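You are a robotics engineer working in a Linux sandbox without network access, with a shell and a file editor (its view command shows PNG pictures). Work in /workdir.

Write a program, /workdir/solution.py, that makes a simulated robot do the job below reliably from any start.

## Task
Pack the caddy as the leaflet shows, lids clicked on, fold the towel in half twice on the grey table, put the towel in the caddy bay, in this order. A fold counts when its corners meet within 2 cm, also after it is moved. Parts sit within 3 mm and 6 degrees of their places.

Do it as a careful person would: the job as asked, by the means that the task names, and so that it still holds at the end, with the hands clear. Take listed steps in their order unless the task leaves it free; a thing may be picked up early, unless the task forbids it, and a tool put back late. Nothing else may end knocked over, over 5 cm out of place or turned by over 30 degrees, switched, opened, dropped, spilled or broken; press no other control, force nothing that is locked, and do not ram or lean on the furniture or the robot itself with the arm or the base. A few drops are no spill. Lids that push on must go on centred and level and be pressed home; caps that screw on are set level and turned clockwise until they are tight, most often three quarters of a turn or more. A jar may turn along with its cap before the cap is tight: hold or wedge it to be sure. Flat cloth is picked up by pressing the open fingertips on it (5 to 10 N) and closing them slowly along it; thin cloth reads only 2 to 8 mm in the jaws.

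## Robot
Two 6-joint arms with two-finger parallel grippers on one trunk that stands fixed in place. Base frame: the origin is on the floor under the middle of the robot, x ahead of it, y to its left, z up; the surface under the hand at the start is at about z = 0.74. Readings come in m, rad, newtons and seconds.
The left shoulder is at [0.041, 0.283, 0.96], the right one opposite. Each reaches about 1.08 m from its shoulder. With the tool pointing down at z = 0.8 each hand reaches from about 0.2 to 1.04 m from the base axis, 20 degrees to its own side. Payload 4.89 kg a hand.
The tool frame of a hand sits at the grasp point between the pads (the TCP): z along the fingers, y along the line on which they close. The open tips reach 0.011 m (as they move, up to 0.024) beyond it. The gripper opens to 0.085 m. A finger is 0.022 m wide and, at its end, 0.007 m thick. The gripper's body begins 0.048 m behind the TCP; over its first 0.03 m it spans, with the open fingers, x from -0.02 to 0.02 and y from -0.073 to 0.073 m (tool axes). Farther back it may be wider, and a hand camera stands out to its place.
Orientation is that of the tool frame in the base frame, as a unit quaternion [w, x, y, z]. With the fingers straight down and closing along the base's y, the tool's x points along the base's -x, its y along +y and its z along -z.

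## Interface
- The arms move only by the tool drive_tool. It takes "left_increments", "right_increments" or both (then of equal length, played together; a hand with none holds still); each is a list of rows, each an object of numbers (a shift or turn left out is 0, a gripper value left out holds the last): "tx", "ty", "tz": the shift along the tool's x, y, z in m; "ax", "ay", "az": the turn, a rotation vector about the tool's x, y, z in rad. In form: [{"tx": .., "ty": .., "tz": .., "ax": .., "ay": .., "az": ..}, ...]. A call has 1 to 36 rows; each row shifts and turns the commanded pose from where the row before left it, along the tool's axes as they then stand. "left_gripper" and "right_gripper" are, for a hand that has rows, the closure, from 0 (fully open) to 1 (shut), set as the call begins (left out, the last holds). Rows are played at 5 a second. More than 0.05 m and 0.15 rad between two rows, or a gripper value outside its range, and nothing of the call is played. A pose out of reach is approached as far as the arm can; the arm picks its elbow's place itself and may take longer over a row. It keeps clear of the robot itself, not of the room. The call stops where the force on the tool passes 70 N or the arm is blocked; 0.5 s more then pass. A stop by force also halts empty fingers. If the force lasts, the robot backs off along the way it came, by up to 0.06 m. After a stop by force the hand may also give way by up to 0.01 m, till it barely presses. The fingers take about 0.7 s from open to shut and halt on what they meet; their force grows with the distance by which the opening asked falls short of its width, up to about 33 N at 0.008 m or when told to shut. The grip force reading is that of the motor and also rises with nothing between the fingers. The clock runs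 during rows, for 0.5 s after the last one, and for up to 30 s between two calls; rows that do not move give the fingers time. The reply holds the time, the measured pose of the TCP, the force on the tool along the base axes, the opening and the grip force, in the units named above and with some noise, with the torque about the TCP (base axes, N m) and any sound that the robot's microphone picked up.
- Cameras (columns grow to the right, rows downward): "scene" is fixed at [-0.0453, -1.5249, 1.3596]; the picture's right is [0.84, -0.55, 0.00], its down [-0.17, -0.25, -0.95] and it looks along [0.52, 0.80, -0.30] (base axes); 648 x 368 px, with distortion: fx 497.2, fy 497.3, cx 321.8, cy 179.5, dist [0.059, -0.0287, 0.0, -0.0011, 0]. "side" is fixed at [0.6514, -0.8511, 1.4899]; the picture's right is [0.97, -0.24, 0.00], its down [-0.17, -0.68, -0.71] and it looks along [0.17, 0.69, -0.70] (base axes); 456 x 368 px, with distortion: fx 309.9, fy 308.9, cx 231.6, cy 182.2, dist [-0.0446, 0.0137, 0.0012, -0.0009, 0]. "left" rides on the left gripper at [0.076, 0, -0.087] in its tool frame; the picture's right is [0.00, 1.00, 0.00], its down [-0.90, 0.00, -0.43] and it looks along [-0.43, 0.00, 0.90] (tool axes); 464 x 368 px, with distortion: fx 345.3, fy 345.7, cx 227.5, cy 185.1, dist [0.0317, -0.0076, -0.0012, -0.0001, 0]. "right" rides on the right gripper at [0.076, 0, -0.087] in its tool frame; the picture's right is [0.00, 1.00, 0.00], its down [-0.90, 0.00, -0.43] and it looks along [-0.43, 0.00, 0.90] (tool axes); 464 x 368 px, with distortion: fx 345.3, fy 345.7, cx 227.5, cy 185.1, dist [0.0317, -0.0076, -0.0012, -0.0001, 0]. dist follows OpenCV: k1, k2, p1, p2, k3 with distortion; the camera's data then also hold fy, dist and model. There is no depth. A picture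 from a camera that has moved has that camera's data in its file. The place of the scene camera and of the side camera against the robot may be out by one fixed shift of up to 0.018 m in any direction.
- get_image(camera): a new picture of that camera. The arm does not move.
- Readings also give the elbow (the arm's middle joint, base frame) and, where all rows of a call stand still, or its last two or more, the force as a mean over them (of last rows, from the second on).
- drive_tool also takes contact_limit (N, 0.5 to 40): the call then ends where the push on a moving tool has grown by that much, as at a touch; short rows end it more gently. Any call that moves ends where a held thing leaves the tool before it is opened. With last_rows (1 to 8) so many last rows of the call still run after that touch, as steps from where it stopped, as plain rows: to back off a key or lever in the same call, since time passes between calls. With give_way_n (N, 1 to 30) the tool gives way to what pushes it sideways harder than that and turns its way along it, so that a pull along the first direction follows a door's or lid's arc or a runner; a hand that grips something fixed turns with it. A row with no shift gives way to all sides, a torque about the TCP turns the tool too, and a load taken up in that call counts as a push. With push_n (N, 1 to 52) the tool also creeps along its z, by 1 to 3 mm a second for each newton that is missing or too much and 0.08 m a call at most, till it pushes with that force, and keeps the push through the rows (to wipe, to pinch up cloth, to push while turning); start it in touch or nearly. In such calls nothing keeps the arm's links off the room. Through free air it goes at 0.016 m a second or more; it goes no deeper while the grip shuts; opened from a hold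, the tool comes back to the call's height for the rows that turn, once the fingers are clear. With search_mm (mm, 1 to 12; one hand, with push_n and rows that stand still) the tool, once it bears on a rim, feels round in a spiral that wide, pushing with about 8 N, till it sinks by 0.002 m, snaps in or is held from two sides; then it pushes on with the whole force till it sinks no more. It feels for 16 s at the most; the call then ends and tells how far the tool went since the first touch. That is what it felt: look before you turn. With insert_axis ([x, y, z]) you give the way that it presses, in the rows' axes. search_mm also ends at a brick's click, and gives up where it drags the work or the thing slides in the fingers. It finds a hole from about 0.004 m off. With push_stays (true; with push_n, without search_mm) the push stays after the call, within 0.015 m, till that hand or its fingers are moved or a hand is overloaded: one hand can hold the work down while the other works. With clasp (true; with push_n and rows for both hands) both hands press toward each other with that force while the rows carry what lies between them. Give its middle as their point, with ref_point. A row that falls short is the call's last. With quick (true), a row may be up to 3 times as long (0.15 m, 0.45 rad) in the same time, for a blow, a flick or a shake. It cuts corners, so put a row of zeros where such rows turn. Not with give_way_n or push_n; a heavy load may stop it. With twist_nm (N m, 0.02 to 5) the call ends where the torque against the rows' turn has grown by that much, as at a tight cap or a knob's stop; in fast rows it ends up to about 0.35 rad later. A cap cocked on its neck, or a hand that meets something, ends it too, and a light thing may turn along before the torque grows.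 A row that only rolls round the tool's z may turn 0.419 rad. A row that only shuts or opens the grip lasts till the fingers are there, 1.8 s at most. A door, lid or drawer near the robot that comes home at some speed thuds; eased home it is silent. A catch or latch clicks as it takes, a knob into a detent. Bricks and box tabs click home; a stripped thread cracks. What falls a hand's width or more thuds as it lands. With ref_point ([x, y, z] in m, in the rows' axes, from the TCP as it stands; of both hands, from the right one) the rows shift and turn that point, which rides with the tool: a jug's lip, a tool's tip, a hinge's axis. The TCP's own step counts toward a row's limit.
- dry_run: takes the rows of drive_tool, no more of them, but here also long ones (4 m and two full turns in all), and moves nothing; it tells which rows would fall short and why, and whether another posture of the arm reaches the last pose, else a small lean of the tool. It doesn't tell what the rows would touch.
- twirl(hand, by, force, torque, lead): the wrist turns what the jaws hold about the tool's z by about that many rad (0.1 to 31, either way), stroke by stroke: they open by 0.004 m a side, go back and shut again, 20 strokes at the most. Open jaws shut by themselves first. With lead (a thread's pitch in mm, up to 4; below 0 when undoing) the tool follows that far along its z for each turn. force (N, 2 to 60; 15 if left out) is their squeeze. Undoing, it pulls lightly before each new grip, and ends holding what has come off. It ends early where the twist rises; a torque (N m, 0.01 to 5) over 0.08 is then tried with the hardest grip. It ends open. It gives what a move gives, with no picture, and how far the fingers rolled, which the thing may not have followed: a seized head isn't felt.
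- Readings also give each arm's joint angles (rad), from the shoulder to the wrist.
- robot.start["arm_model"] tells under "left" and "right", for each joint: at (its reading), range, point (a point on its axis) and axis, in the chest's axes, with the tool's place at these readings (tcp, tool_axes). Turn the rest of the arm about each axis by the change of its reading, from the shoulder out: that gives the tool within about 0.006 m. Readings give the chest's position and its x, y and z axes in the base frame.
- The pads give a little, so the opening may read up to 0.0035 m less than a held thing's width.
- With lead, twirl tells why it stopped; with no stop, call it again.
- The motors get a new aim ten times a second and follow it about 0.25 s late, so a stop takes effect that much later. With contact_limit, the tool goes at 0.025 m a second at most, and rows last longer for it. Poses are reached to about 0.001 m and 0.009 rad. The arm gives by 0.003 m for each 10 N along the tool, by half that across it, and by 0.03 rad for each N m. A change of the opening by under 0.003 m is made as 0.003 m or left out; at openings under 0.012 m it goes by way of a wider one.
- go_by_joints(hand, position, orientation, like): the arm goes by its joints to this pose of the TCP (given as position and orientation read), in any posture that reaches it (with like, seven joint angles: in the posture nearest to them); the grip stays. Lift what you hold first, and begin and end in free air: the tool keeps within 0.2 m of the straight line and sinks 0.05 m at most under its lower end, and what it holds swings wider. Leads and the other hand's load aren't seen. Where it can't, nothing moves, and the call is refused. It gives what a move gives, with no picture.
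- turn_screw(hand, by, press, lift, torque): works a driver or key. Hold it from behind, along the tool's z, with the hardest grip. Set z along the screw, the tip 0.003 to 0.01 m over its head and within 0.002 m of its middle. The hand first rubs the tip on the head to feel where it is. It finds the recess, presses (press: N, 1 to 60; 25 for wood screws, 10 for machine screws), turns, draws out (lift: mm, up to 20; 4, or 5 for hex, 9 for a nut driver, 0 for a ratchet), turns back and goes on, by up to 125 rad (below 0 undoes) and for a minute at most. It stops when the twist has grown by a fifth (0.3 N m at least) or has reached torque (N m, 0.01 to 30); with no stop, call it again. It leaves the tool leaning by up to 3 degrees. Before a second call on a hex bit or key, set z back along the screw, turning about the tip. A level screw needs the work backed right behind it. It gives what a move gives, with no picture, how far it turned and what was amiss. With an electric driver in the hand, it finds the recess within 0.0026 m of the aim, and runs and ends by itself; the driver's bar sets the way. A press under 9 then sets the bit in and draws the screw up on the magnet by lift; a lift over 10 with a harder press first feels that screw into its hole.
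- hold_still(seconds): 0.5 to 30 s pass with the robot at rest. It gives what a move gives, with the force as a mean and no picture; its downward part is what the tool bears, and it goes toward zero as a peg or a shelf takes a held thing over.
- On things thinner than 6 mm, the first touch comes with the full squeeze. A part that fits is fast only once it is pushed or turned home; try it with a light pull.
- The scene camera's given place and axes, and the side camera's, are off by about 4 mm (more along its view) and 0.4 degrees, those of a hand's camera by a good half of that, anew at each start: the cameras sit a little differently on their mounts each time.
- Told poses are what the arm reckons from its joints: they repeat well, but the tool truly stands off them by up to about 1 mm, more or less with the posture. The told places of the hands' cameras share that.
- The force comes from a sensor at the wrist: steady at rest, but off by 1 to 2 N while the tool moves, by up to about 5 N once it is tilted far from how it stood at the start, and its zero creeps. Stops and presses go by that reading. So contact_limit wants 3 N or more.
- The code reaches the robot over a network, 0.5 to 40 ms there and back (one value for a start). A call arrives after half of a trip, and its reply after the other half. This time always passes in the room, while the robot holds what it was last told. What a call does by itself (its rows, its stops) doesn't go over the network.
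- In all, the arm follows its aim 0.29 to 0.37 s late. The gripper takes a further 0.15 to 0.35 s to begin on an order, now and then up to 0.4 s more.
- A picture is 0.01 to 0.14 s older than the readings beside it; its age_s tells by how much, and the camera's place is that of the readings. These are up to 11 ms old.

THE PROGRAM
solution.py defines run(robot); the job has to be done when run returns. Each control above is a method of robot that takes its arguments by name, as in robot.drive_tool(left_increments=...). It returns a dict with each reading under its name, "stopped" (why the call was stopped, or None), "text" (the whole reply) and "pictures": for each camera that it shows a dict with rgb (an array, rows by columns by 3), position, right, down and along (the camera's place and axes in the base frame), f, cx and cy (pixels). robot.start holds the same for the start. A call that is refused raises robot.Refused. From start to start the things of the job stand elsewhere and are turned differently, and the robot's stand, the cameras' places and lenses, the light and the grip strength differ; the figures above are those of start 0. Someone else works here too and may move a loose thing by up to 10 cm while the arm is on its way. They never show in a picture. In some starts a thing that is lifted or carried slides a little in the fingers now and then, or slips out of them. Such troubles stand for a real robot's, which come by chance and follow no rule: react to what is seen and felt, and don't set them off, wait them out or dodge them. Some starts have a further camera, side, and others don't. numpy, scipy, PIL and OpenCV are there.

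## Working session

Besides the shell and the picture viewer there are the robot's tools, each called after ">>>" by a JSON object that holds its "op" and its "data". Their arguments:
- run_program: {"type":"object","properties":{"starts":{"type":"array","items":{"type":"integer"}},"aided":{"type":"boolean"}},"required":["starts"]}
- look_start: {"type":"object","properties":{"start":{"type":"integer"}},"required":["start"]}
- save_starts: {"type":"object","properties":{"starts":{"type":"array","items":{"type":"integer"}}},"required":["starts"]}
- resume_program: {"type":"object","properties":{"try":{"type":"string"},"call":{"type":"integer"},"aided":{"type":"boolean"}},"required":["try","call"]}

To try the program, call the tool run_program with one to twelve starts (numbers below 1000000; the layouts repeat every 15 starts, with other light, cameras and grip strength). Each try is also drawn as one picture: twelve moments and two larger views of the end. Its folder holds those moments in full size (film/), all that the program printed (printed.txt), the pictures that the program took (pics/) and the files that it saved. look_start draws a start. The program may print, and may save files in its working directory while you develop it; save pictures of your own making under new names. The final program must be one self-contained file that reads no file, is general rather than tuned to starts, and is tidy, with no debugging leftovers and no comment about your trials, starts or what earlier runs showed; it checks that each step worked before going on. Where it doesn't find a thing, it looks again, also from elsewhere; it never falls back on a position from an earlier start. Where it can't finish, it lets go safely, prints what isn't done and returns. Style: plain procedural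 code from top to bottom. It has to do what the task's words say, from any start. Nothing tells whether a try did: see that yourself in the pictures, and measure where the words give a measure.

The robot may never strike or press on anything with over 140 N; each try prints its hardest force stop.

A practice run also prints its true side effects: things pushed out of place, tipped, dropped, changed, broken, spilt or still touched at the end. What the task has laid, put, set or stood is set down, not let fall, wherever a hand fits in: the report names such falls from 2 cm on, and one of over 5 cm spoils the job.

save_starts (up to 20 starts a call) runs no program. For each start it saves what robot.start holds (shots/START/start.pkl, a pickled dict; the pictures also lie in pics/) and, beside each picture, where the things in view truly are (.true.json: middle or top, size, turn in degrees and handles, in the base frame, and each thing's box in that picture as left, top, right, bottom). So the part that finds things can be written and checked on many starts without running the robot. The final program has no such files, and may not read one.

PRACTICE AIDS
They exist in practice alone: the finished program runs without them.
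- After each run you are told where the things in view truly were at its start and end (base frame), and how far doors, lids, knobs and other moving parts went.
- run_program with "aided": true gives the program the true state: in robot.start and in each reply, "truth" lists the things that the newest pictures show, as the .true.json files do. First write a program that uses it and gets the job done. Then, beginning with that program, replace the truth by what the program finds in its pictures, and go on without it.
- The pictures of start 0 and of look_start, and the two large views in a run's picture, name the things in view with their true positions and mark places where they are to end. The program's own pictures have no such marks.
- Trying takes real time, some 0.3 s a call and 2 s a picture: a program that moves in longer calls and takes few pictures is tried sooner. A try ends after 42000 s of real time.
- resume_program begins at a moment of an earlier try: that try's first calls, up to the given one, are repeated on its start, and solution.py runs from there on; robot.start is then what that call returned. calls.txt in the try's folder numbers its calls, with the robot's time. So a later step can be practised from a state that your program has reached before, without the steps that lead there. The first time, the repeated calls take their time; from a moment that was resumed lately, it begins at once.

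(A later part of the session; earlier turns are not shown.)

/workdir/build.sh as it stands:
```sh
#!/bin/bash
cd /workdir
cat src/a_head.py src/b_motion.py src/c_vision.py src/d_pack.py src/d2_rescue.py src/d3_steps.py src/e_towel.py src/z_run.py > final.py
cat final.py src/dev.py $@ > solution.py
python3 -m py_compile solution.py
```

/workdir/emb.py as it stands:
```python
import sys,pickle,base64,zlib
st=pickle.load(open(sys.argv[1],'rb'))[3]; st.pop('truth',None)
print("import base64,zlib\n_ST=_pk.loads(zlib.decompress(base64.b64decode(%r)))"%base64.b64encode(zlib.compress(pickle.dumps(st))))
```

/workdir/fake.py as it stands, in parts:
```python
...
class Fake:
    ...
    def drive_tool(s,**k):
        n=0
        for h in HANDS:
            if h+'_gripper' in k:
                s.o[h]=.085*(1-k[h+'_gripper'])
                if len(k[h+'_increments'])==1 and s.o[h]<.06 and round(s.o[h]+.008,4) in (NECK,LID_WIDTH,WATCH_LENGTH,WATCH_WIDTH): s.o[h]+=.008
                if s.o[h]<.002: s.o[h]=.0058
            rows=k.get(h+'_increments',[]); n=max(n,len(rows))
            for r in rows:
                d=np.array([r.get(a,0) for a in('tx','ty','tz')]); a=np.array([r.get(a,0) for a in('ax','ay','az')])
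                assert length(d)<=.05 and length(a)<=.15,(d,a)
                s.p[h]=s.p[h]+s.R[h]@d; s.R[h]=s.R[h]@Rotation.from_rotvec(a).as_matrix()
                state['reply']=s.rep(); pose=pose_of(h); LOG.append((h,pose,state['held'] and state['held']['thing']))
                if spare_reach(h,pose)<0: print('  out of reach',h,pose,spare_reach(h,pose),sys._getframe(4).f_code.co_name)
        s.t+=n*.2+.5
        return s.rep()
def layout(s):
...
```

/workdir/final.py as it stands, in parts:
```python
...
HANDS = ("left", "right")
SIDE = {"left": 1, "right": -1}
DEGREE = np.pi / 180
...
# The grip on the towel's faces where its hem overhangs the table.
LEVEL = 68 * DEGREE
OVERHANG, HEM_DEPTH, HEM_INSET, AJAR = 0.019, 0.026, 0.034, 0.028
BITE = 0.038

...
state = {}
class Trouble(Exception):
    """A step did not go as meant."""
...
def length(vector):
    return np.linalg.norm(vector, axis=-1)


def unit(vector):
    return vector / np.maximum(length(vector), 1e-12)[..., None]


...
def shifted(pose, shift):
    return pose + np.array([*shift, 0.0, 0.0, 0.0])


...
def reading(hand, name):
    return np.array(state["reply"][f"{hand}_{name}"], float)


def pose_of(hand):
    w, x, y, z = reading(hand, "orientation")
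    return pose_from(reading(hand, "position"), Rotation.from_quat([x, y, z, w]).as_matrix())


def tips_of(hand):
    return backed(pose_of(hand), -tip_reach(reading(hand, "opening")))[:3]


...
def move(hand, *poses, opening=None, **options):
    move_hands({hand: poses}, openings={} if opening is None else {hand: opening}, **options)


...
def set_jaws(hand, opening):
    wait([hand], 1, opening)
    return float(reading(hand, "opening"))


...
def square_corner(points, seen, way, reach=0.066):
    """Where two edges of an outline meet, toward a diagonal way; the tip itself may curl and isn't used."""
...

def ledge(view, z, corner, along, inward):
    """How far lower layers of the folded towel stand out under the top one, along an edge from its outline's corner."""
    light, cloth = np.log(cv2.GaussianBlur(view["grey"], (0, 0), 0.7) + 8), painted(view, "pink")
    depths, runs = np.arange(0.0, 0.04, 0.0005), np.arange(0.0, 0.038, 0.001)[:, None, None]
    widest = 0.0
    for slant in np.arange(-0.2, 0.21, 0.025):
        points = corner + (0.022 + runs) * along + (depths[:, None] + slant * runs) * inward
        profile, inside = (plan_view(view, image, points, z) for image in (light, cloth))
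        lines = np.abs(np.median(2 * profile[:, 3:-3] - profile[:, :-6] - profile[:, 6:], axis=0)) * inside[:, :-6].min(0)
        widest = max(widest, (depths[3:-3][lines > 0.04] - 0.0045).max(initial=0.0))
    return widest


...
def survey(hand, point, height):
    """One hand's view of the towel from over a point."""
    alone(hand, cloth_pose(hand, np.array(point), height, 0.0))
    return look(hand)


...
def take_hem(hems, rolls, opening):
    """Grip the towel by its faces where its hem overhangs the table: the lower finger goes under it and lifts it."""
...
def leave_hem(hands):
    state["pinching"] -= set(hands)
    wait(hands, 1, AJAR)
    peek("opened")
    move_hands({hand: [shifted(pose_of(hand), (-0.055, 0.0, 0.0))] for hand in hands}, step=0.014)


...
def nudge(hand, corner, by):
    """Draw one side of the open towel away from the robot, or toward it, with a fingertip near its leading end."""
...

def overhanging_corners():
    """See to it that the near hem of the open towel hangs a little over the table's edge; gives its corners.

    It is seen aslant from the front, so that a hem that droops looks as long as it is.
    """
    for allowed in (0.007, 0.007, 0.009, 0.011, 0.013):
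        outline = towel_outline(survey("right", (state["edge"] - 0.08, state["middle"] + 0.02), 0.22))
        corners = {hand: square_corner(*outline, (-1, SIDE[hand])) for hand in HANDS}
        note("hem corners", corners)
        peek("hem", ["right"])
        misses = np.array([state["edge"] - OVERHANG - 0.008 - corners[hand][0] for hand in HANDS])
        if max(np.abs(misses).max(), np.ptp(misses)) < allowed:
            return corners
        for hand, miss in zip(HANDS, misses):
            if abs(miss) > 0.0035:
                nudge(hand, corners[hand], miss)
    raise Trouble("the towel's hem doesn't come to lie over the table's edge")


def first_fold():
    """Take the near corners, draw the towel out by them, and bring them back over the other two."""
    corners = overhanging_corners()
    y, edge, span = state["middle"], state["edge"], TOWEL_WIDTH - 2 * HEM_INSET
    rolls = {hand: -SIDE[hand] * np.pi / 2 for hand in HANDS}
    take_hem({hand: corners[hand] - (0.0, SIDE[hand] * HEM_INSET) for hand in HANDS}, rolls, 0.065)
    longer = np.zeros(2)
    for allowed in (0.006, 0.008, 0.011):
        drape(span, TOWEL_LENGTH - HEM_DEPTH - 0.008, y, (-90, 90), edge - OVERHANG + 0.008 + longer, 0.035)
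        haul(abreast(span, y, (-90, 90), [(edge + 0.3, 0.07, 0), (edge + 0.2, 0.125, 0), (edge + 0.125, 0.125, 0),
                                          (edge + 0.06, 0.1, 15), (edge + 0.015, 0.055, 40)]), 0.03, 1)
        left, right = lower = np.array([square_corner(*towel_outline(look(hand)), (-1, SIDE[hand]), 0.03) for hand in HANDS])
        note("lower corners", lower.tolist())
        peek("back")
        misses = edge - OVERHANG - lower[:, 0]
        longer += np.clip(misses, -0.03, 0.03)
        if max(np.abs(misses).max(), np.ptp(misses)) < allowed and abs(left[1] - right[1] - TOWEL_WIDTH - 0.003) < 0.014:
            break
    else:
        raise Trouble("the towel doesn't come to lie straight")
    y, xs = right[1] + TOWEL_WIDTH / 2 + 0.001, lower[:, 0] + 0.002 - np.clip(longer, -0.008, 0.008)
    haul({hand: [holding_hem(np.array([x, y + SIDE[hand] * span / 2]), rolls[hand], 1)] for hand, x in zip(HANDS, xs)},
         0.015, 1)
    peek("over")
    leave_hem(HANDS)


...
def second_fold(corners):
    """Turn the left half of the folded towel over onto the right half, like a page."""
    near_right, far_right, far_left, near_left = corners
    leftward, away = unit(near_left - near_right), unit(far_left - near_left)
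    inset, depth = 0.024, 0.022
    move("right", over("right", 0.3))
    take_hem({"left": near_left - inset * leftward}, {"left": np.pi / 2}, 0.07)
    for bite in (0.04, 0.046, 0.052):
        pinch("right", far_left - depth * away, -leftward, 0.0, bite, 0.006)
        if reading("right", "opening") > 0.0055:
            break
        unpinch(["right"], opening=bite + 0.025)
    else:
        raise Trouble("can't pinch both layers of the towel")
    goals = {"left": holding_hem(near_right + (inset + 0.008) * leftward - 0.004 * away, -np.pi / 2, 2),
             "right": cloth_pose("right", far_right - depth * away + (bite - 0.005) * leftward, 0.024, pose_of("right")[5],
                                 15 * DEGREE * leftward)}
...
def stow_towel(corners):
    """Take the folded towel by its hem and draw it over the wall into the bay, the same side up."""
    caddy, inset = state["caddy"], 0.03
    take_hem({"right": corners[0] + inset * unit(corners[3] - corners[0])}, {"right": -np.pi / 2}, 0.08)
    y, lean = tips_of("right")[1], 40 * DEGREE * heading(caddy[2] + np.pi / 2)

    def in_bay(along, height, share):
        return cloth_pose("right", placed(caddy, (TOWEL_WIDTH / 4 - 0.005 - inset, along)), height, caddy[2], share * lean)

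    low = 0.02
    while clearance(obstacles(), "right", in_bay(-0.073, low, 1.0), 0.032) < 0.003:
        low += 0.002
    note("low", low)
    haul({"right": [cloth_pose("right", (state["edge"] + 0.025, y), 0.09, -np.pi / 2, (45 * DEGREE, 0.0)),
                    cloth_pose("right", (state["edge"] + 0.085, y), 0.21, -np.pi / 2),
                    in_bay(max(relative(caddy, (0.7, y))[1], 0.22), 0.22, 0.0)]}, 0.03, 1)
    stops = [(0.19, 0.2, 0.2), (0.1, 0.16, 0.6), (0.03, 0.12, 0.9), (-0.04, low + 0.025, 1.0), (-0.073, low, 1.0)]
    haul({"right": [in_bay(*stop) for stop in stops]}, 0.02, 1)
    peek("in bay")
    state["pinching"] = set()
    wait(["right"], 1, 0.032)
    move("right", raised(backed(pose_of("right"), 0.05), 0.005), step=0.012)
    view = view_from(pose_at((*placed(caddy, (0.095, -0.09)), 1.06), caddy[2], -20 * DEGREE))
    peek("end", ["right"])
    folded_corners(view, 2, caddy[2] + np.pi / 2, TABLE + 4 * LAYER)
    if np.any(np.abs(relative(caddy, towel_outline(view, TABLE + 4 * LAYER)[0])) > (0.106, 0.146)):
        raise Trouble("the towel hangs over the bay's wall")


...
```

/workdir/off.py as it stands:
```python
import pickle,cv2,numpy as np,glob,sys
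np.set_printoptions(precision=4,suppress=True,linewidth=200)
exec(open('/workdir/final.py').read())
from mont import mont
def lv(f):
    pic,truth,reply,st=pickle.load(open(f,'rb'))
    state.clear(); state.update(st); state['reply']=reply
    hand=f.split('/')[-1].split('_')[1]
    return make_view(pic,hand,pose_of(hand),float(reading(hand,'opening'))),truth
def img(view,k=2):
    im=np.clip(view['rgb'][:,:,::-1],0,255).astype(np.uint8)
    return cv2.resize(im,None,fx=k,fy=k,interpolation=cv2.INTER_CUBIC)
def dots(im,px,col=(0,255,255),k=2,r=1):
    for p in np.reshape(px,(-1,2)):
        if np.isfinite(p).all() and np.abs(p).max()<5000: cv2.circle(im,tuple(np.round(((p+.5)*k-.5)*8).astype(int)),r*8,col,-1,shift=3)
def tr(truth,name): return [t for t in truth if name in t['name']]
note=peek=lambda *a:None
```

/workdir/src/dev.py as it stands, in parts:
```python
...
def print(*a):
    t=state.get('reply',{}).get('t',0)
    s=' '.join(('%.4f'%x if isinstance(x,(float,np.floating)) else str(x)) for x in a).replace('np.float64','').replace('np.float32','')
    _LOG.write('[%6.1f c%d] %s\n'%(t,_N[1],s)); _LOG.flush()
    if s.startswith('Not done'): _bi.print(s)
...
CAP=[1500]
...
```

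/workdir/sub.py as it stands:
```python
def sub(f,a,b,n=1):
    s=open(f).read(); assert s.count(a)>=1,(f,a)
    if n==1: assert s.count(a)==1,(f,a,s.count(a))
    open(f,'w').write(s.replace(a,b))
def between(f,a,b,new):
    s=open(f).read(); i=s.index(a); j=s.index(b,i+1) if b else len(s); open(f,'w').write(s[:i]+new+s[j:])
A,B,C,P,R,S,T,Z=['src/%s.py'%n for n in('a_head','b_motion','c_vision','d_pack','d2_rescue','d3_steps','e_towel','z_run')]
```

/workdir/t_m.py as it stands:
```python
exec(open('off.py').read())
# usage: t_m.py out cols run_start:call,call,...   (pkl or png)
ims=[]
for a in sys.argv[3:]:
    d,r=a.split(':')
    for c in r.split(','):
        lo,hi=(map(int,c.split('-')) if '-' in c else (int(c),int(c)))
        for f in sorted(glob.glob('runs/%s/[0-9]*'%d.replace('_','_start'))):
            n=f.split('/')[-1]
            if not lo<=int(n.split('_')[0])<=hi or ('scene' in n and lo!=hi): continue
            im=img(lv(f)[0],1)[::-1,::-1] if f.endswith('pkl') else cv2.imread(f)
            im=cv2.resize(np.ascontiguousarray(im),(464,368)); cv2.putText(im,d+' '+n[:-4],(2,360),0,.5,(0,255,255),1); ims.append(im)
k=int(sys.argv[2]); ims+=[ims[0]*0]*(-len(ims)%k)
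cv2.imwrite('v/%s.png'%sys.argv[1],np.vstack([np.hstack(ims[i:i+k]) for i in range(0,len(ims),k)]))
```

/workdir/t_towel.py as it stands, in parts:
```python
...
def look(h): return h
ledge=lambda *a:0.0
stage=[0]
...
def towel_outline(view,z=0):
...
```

```bash
cd /workdir && cat > e11.py <<'EOF'
from sub import *
sub(C,'''def ledge(view''','''def dog_eared(points, seen, way):
    """Whether the tip of an outline's corner, toward a diagonal way, is missing because it is turned in."""
    corner = square_corner(points, seen, way)
    return ((corner - points[length(points - corner) < 0.06]) @ unit(np.array(way))).min() > 0.0165


def ledge(view''')
sub(T,'''def overhanging_corners():
    """See to it that the near hem of the open towel hangs a little over the table's edge; gives its corners.
''','''def stroke_hem(hand, corners):
    """Turn a dog-ear out: the other hand holds the hem, and this one's nearly shut fingers run along it and off it."""
    insets = {side: 0.08 if side == hand else HEM_INSET for side in HANDS}
    take_hem({side: corners[side] - (0.0, SIDE[side] * insets[side]) for side in HANDS}, ROLLS, 0.065)
    state["pinching"].remove(hand)
    set_jaws(hand, GAP[0])
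    peek("ajar")
    move(hand, shifted(pose_of(hand), (0.0, SIDE[hand] * 0.11, 0.0)), step=0.008)
    peek("stroked")
    leave_hem(HANDS)


def overhanging_corners():
    """See to it that the near hem of the open towel hangs flat and a little over the table's edge; gives its corners.
''')
sub(T,'''(0.007, 0.007, 0.009, 0.011, 0.013):''','''(0.007, 0.007, 0.009, 0.011, 0.013, 0.013):''')
sub(T,'''        if max(np.abs(misses).max(), np.ptp(misses)) < allowed:
            return corners
        for hand, miss in zip(HANDS, misses):
            if abs(miss) > 0.0035:
                nudge(hand, corners[hand], miss)
    raise Trouble("the towel's hem doesn't come to lie over the table's edge")
''','''        ears = [hand for hand in HANDS if dog_eared(*outline, (-1, SIDE[hand]))]
        if max(np.abs(misses).max(), np.ptp(misses)) > allowed:
            for hand, miss in zip(HANDS, misses):
                if abs(miss) > 0.0035:
                    nudge(hand, corners[hand], miss)
        elif ears:
            stroke_hem(ears[0], corners)
        else:
            return corners
    raise Trouble("the towel's hem doesn't come to lie flat over the table's edge")
''')
sub(T,'''    rolls = {hand: -SIDE[hand] * np.pi / 2 for hand in HANDS}
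''','')
sub(T,'for hand in HANDS}, rolls, 0.065)','for hand in HANDS}, ROLLS, 0.065)')
sub(T,'span / 2]), rolls[hand], 1)]','span / 2]), ROLLS[hand], 1)]')
sub(A,'''LEVEL = 68 * DEGREE
''','''LEVEL = 68 * DEGREE
ROLLS = {"left": -np.pi / 2, "right": np.pi / 2}
''')
sub(T,'''        left, right = lower = np.array([square_corner(*towel_outline(look(hand)), (-1, SIDE[hand]), 0.03) for hand in HANDS])
''','''        seen = [(*towel_outline(look(hand)), (-1, SIDE[hand])) for hand in HANDS]
        if any(dog_eared(*corner) for corner in seen):
            raise Trouble("a corner of the towel is turned in")
        left, right = lower = np.array([square_corner(*corner, 0.03) for corner in seen])
''')
sub(T,'''    inset, depth = 0.024, 0.022
''','''    inset, depth = INSET(), 0.022
''')
sub(T,'''    for bite in (0.04, 0.046, 0.052):
''','''    if reading("left", "opening") > 0.00525:
        leave_hem(["left"])
        inset += 0.016
        take_hem({"left": near_left - inset * leftward}, {"left": np.pi / 2}, 0.07)
    for bite in (0.04, 0.046, 0.052):
''')
sub(T,'''    y, lean = tips_of("right")[1]''','''    if reading("right", "opening") < 0.0079:
        raise Trouble("not all four layers of the towel reach its corner")
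    y, lean = tips_of("right")[1]''')
open('src/dev.py','a').write('''
GAP=[0.006]
def INSET():
    v=(0.024,0.036,0.036)[int(abs(state['caddy'][1])*1e6)%3]; print('variant inset',v); return v
''')
open('src/x10.py','w').write('''
_run0=_run
def _run(robot):
    if robot.start['t']<1: return _run0(robot)
    state.clear(); state.update(_ST); state.update(robot=robot,reply=robot.start); CAP[0]=robot.start['t']+100
    try:
        for gap in (0.0065,0.004):
            GAP[0]=gap
            outline=towel_outline(survey("right",(state["edge"]-0.08,state["middle"]+0.02),0.22)); peek('hem',['right'])
            corners={hand:square_corner(*outline,(-1,SIDE[hand])) for hand in HANDS}; print(corners,dog_eared(*outline,(-1,-1)))
            if not dog_eared(*outline,(-1,-1)): return
            stroke_hem('right',corners)
        survey("right",(state["edge"]-0.08,state["middle"]+0.02),0.22); peek('hem',['right'])
    except Trouble as t: print('TROUBLE',t)
''')
EOF
python3 e11.py && python3 emb.py runs/022_start96/542_right_survey.pkl > src/x_st.py && ./build.sh src/x_st.py src/x10.py && sed -i 's/^ledge=lambda \*a:0.0/ledge=lambda *a:0.0; INSET=lambda:0.036; GAP=[0.006]/' t_towel.py && sed -i 's/s.o\[h\]=.0058/s.o[h]=.009 if sys._getframe(4).f_code.co_name=="stow_towel" else .0058/' fake.py && timeout 250 python3 t_towel.py 2>&1 | tail -3 | cut -c1-200; python3 - <<'EOF'
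exec(open('/workdir/fake.py').read())
peek=lambda *t:None; GAP=[.006]
layout(6); state['pinching']=set(); state['edge']=.595; state['middle']=.06; state['loose']={}
for h in HANDS: stroke_hem(h,{'left':np.array([.565,.2]),'right':np.array([.565,-.075])})
print('ok',state['robot'].t)
EOF
```

```text
2 0.02 210 max q4 4.46 [8] (np.float64(0.00979260143430376), 'right', (0.764, -0.5, 0.807, 0.049, 0.696, -0.07))
5 0.068 210 max q4 4.59 [8] (np.float64(0.009792601434302313), 'right', (0.774, -0.405, 0.807, 0.0, 0.698, 0.0))
14 0.074 210 max q4 4.61 [8] (np.float64(0.009792601434302441), 'right', (0.76, -0.403, 0.807, -0.024, 0.698, 0.035))
ok 31.599999999999998
```

>>> {"op": "resume_program", "data": {"try": "022_start96", "call": 541, "aided": true}}

```text
start 96: the program ran to its end; ended at 978 s after 41 calls; force stops 0; side effects: none; picture: runs/023_start96/film.png
truly, at the start (base frame, m): training caddy middle [0.772, -0.348, 0.77], turned -94.0 degrees; caddy divider middle [0.965, -0.274, 0.782], turned -90.0 degrees; caddy divider middle [0.965, -0.31, 0.782], turned -90.0 degrees; caddy divider middle [0.965, -0.346, 0.782], turned -90.0 degrees; black stopwatch middle [0.953, -0.59, 0.75], turned -3.0 degrees; sports bottle middle [1.012, 0.07, 0.81], turned -44.0 degrees; sports bottle middle [0.914, -0.092, 0.81], turned 47.0 degrees; sports bottle middle [0.979, -0.201, 0.81], turned 172.0 degrees; sports bottle middle [0.688, 0.011, 0.81], turned 40.0 degrees; bottle lid middle [0.724, 0.114, 0.757], turned -177.0 degrees; bottle lid middle [0.793, -0.117, 0.757], turned -37.0 degrees; bottle lid middle [0.775, -0.014, 0.757], turned 73.0 degrees; bottle lid middle [0.676, -0.087, 0.757], turned -128.0 degrees; towel middle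 [0.806, 0.329, 0.756], its own corners [[0.876, 0.424, 0.743], [0.89, 0.267, 0.742], [0.762, 0.206, 0.76], [0.639, 0.424, 0.743]], 43% lying open; caddy bay top [0.74, -0.318, 0.744], turned -94.0 degrees
truly, at the end (base frame, m): training caddy middle [0.771, -0.349, 0.77], turned -94.0 degrees; caddy divider middle [0.872, -0.26, 0.782], turned -94.0 degrees; caddy divider middle [0.867, -0.328, 0.782], turned -93.0 degrees; caddy divider middle [0.862, -0.396, 0.782], turned -94.0 degrees; black stopwatch middle [0.702, -0.48, 0.754], turned -94.0 degrees; sports bottle middle [0.874, -0.225, 0.814], turned 99.0 degrees; sports bottle middle [0.869, -0.293, 0.814], turned 31.0 degrees; sports bottle middle [0.864, -0.362, 0.814], turned 164.0 degrees; sports bottle middle [0.86, -0.43, 0.814], turned 7.0 degrees; bottle lid middle [0.874, -0.225, 0.889], turned 150.0 degrees; bottle lid middle [0.869, -0.293, 0.889], turned -68.0 degrees; bottle lid middle [0.864, -0.362, 0.889], turned 49.0 degrees; bottle lid middle [0.86, -0.43, 0.889], turned -149.0 degrees; towel middle [0.769, 0.061, 0.742], its own corners [[0.591, -0.04, 0.734], [0.578, 0.199, 0.721], [0.969, 0.201, 0.743], [0.978, -0.068, 0.743]], 96% lying open; grey table top [0.945, -0.075, 0.74], turned -90.0 degrees; caddy bay top [0.738, -0.319, 0.744], turned -94.0 degrees
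```

```bash
cd /workdir; ls runs | tail -2
```

```text
022_start99
023_start96
```

```bash
cd /workdir; grep -v "stops so far" runs/023_start96/log.txt | cut -c1-250; ls runs/023_start96; python3 t_m.py a 3 023_96:1-60
```

```text
[ 925.0 c3] PEEK hem [[591, -48, -10], [577, 199, -16], [978, 195, 3], [980, -65, 3]] d [247, 457, 390, 401, 482, 260] open 0.9600 top 10 tips []
[ 925.0 c3] {'left': array([0.562 , 0.1997]), 'right': array([ 0.5643, -0.077 ])} True
[ 932.1 c5] PEEK under [[591, -48, -10], [577, 199, -16], [978, 195, 3], [980, -65, 3]] d [247, 457, 390, 401, 482, 260] open 0.9600 top 10 tips []
[ 937.6 c12] PEEK clasped [[590, -38, 6], [573, 196, 28], [978, 195, 3], [980, -65, 3]] d [236, 453, 391, 406, 484, 260] open 0.9600 top 32 tips [[594, 165, 23], [595, 3, 23]]
[ 937.6 c12] holding [('right', array(0.0027), array([3.3, 2.4, 0.1])), ('left', array(0.0027), array([-3.3,  3. , -0.4]))]
[ 939.2 c14] PEEK ajar [[588, -40, 2], [573, 196, 28], [978, 195, 3], [980, -65, 3]] d [238, 455, 393, 406, 484, 260] open 0.9600 top 32 tips [[594, 165, 23]]
[ 942.7 c16] PEEK stroked [[590, -46, 2], [573, 195, 28], [978, 195, 3], [980, -66, 3]] d [243, 457, 391, 406, 484, 261] open 0.9700 top 32 tips [[593, 165, 23]]
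[ 944.0 c18] PEEK opened [[590, -46, 1], [569, 195, 17], [978, 195, 3], [980, -66, 3]] d [242, 457, 391, 409, 487, 261] open 0.9700 top 23 tips []
[ 951.0 c22] PEEK hem [[590, -46, 1], [577, 200, -16], [978, 195, 3], [980, -66, 3]] d [247, 457, 391, 401, 483, 261] open 0.9600 top 15 tips []
[ 951.0 c22] {'left': array([0.5617, 0.2   ]), 'right': array([ 0.573, -0.078])} True
[ 958.0 c24] PEEK under [[590, -46, 1], [577, 200, -16], [978, 195, 3], [980, -66, 3]] d [247, 457, 391, 401, 483, 261] open 0.9600 top 15 tips []
[ 963.5 c31] PEEK clasped [[595, -39, 14], [573, 195, 28], [978, 195, 3], [980, -66, 3]] d [235, 449, 386, 406, 484, 261] open 0.9600 top 35 tips [[593, 166, 23], [604, 2, 23]]
[ 963.5 c31] holding [('right', array(0.0027), array([ 2.8,  2.4, -0.1])), ('left', array(0.0027), array([-3.1,  3.2,  0.3]))]
[ 965.1 c33] PEEK ajar [[594, -38, 13], [573, 195, 28], [978, 195, 3], [980, -66, 3]] d [234, 449, 387, 406, 484, 261] open 0.9600 top 35 tips [[593, 166, 23]]
[ 969.4 c35] PEEK stroked [[591, -40, -6], [575, 196, 29], [969, 201, 3], [978, -68, 3]] d [239, 448, 388, 395, 482, 269] open 0.9700 top 31 tips [[593, 166, 23]]
[ 970.9 c37] PEEK opened [[591, -40, -6], [569, 194, 17], [969, 201, 3], [978, -68, 3]] d [236, 448, 388, 400, 486, 269] open 0.9700 top 23 tips []
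[ 977.9 c41] PEEK hem [[591, -40, -6], [578, 199, -19], [969, 201, 3], [978, -68, 3]] d [240, 448, 388, 392, 481, 269] open 0.9600 top 9 tips []
[ 977.9 c41] wall 296.3662
002_right_survey.pkl
003_right_hem.png
005_scene_under.png
010_left_clasped.png
011_right_clasped.png
012_scene_clasped.png
014_scene_ajar.png
016_scene_stroked.png
018_scene_opened.png
021_right_survey.pkl
022_right_hem.png
024_scene_under.png
029_left_clasped.png
030_right_clasped.png
031_scene_clasped.png
033_scene_ajar.png
035_scene_stroked.png
037_scene_opened.png
040_right_survey.pkl
041_right_hem.png
calls.txt
film
film.png
log.txt
pics
printed.txt
solution.py
```

View /workdir/v/a.png

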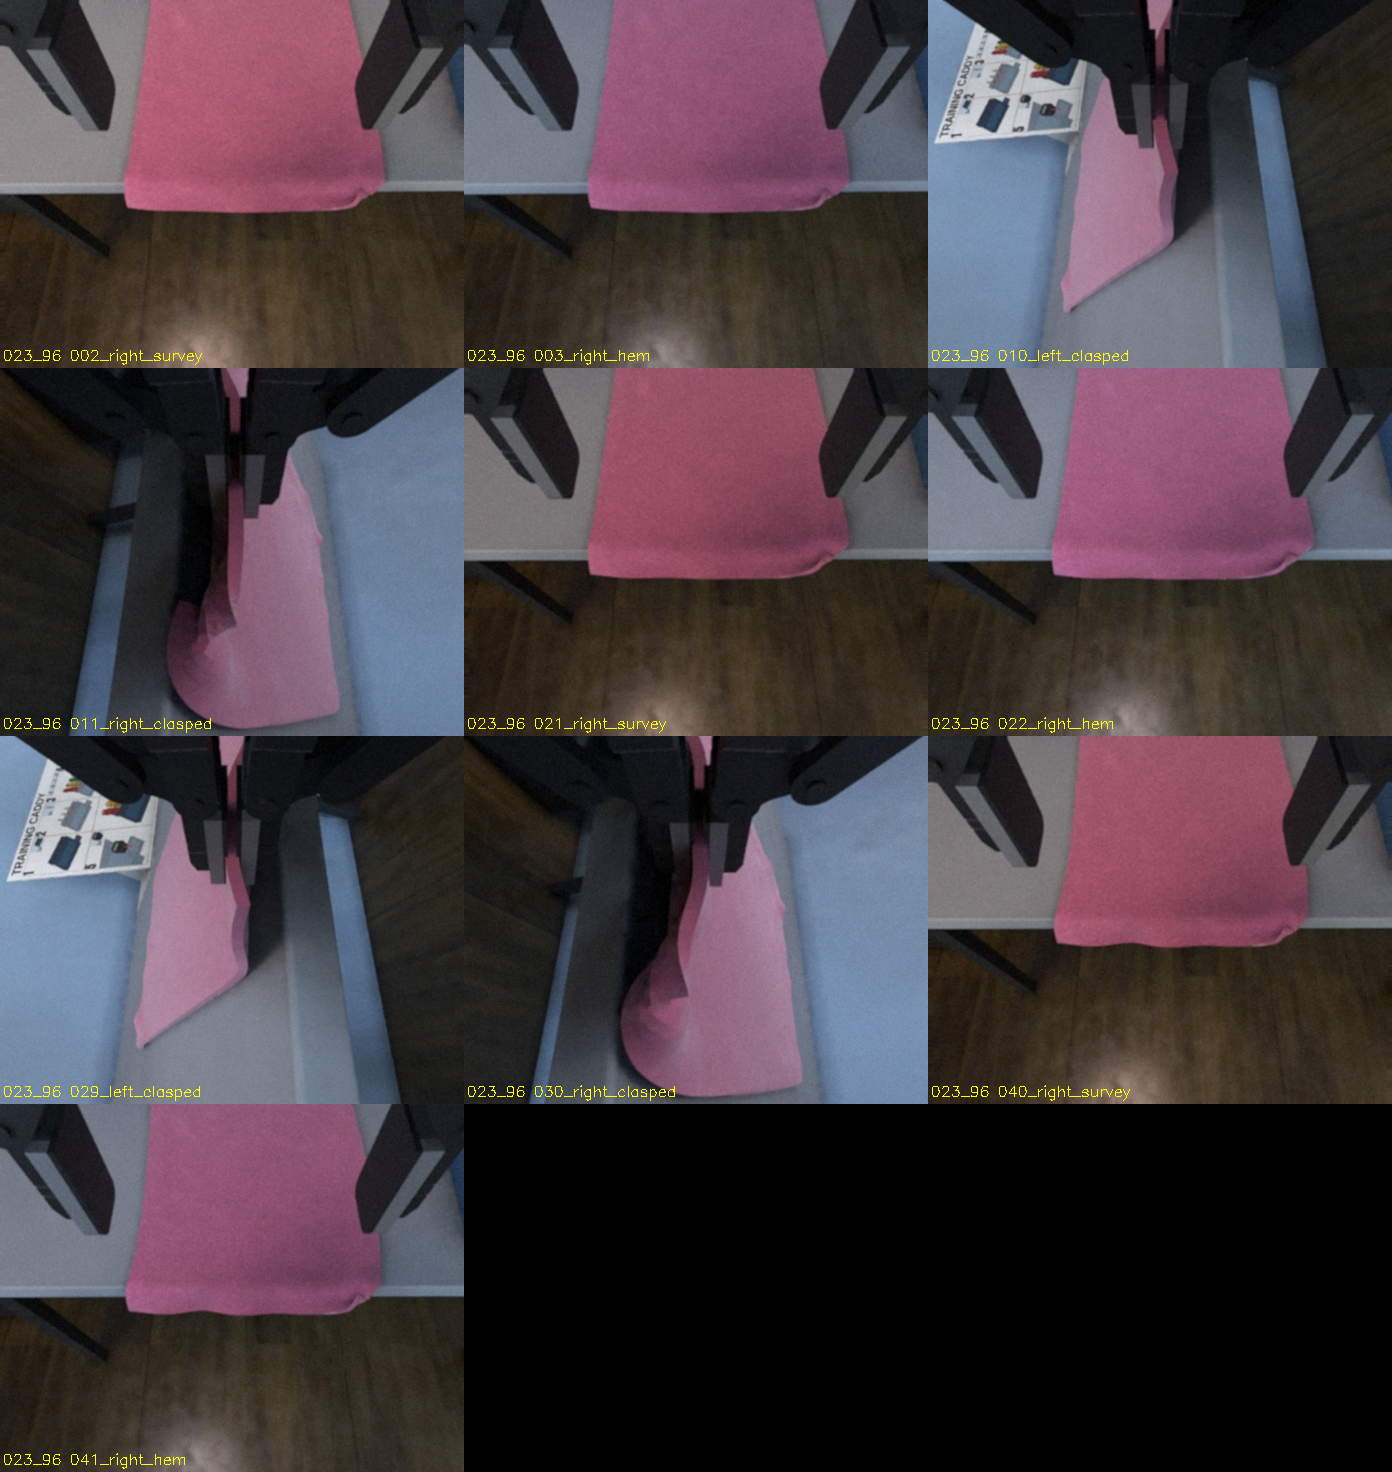

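```bash
cd /workdir; wc -l src/*.py final.py; cat build.sh; cat src/dev.py
```

```text
   215 src/a_head.py
   105 src/b_motion.py
   511 src/c_vision.py
   332 src/d2_rescue.py
   106 src/d3_steps.py
   626 src/d_pack.py
    80 src/dev.py
   467 src/e_towel.py
    19 src/x1.py
    14 src/x10.py
    23 src/x2.py
    71 src/x3.py
    36 src/x4.py
    11 src/x5.py
    84 src/x6.py
    21 src/x7.py
    29 src/x8.py
    17 src/x9.py
    62 src/x_base.py
     2 src/x_st.py
    25 src/z_run.py
  2387 final.py
  5243 total
#!/bin/bash
cd /workdir
cat src/a_head.py src/b_motion.py src/c_vision.py src/d_pack.py src/d2_rescue.py src/d3_steps.py src/e_towel.py src/z_run.py > final.py
cat final.py src/dev.py $@ > solution.py
python3 -m py_compile solution.py


# ======== development only
import pickle as _pk, time as _time, sys as _sys, builtins as _bi
np.set_printoptions(precision=4, suppress=True, linewidth=200)
_LOG=open('log.txt','w'); _N=[0,0]
def print(*a):
    t=state.get('reply',{}).get('t',0)
    s=' '.join(('%.4f'%x if isinstance(x,(float,np.floating)) else str(x)) for x in a).replace('np.float64','').replace('np.float32','')
    _LOG.write('[%6.1f c%d] %s\n'%(t,_N[1],s)); _LOG.flush()
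    if s.startswith('Not done'): _bi.print(s)
note=print
def _stack(): 
    f=_sys._getframe(2); o=[]
    while f and f.f_code.co_name!='run':
        if f.f_code.co_name not in('w','attempt','move_hands','follow','drive','<lambda>','stow_next'): o.append(f.f_code.co_name)
        f=f.f_back
    return '<'.join(o[:4])
class _R:
    def __init__(s,r): s.r=r; s.start=r.start; s.Refused=r.Refused
    def drive_tool(s,**k):
        _N[1]+=1; r=s.r.drive_tool(**k)
        ex=[l for l in r['text'].split('\n') if not l.startswith(('left','right','chest','t:'))]
        ex=[l[:260] for l in ex if 'changed by as much as was asked' not in l]
        if ex: state['reply']=r; print('   !',_stack(),ex)
        return r
    def get_image(s,camera):
        _N[1]+=1; r=s.r.get_image(camera=camera); _N[0]+=1
        tag=_stack().split('<'); tag=tag[1] if tag[0]=='look' and len(tag)>1 else tag[0]
        st={k:v for k,v in state.items() if k not in('robot','reply')}
        _pk.dump((r['pictures'][camera],r.get('truth'),{k:v for k,v in state['reply'].items() if k not in('pictures','truth')},st),open('%03d_%s_%s.pkl'%(_N[1],camera,tag),'wb'))
        state['truth']=r.get('truth')
        return r
    def __getattr__(s,n): return getattr(s.r,n)
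def _trace(n,show=True):
    f=globals()[n]
    def w(*a,**k):
        r=f(*a,**k)
        print(n,*[x for x in a if isinstance(x,(str,tuple,float))],'->',r if show else '')
        return r
    w.__name__=n; globals()[n]=w
for _n in ('find_caddy','find_rack','find_dividers','read_leaflet','pick','sight'): _trace(_n)
_cal=calibrate
def calibrate():
    _cal(); print('calibrated',state['caddy'],state['mount']['right']*1000,'edge',state['edge'])
_run=run
def run(robot):
    t=_time.time()
    try: _run(_R(robot))
    except Exception:
        import traceback; print(traceback.format_exc()); raise
    finally: print('wall',_time.time()-t)
def peek(tag,own=()):
    if 'truth' not in state['robot'].start: return
    idle=[h for h in HANDS if tips_of(h)[0]<0.6 and tips_of(h)[2]>0.95 and h not in state['pinching']]
    t=[]
    for cam in list(own)+idle[:1]+['scene']:
        _N[1]+=1; r=state['robot'].r.get_image(camera=cam)
        cv2.imwrite('%03d_%s_%s.png'%(_N[1],cam,tag.replace(' ','')),r['pictures'][cam]['rgb'][:,:,::-1] if cam=='scene' else r['pictures'][cam]['rgb'][::-1,::-1,::-1])
        t=[x for x in r['truth'] if x['name']=='towel']
        if t and (cam not in own or idle==[] and cam=='x' or cam==own[-1] and tag!='clasped'): break
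    if t:
        c=np.array(t[0]['own_corners']); d=np.round(1000*length(c[:,None]-c)[np.triu_indices(4,1)]).astype(int)
        print('PEEK',tag,np.round(1000*(c-[0,0,TABLE])).astype(int).tolist(),'d',d.tolist(),'open',t[0]['lies_open'],'top',round(1000*(t[0]['top_z']-TABLE)),'tips',[np.round(1000*(tips_of(h)-[0,0,TABLE])).astype(int).tolist() for h in HANDS if h in state['pinching']])
    else: print('PEEK',tag,'not seen')

_drv=drive
CAP=[1500]
def drive(*a,**k):
    if state['reply'].get('t',0)>CAP[0]: print('CAP reached'); raise SystemExit
    return _drv(*a,**k)
_dt=fold_and_stow
def fold_and_stow():
    print('PACKED'); CAP[0]=state['reply']['t']+460
    try: _dt()
    except SystemExit: pass

GAP=[0.006]
def INSET():
    v=(0.024,0.036,0.036)[int(abs(state['caddy'][1])*1e6)%3]; print('variant inset',v); return v
```

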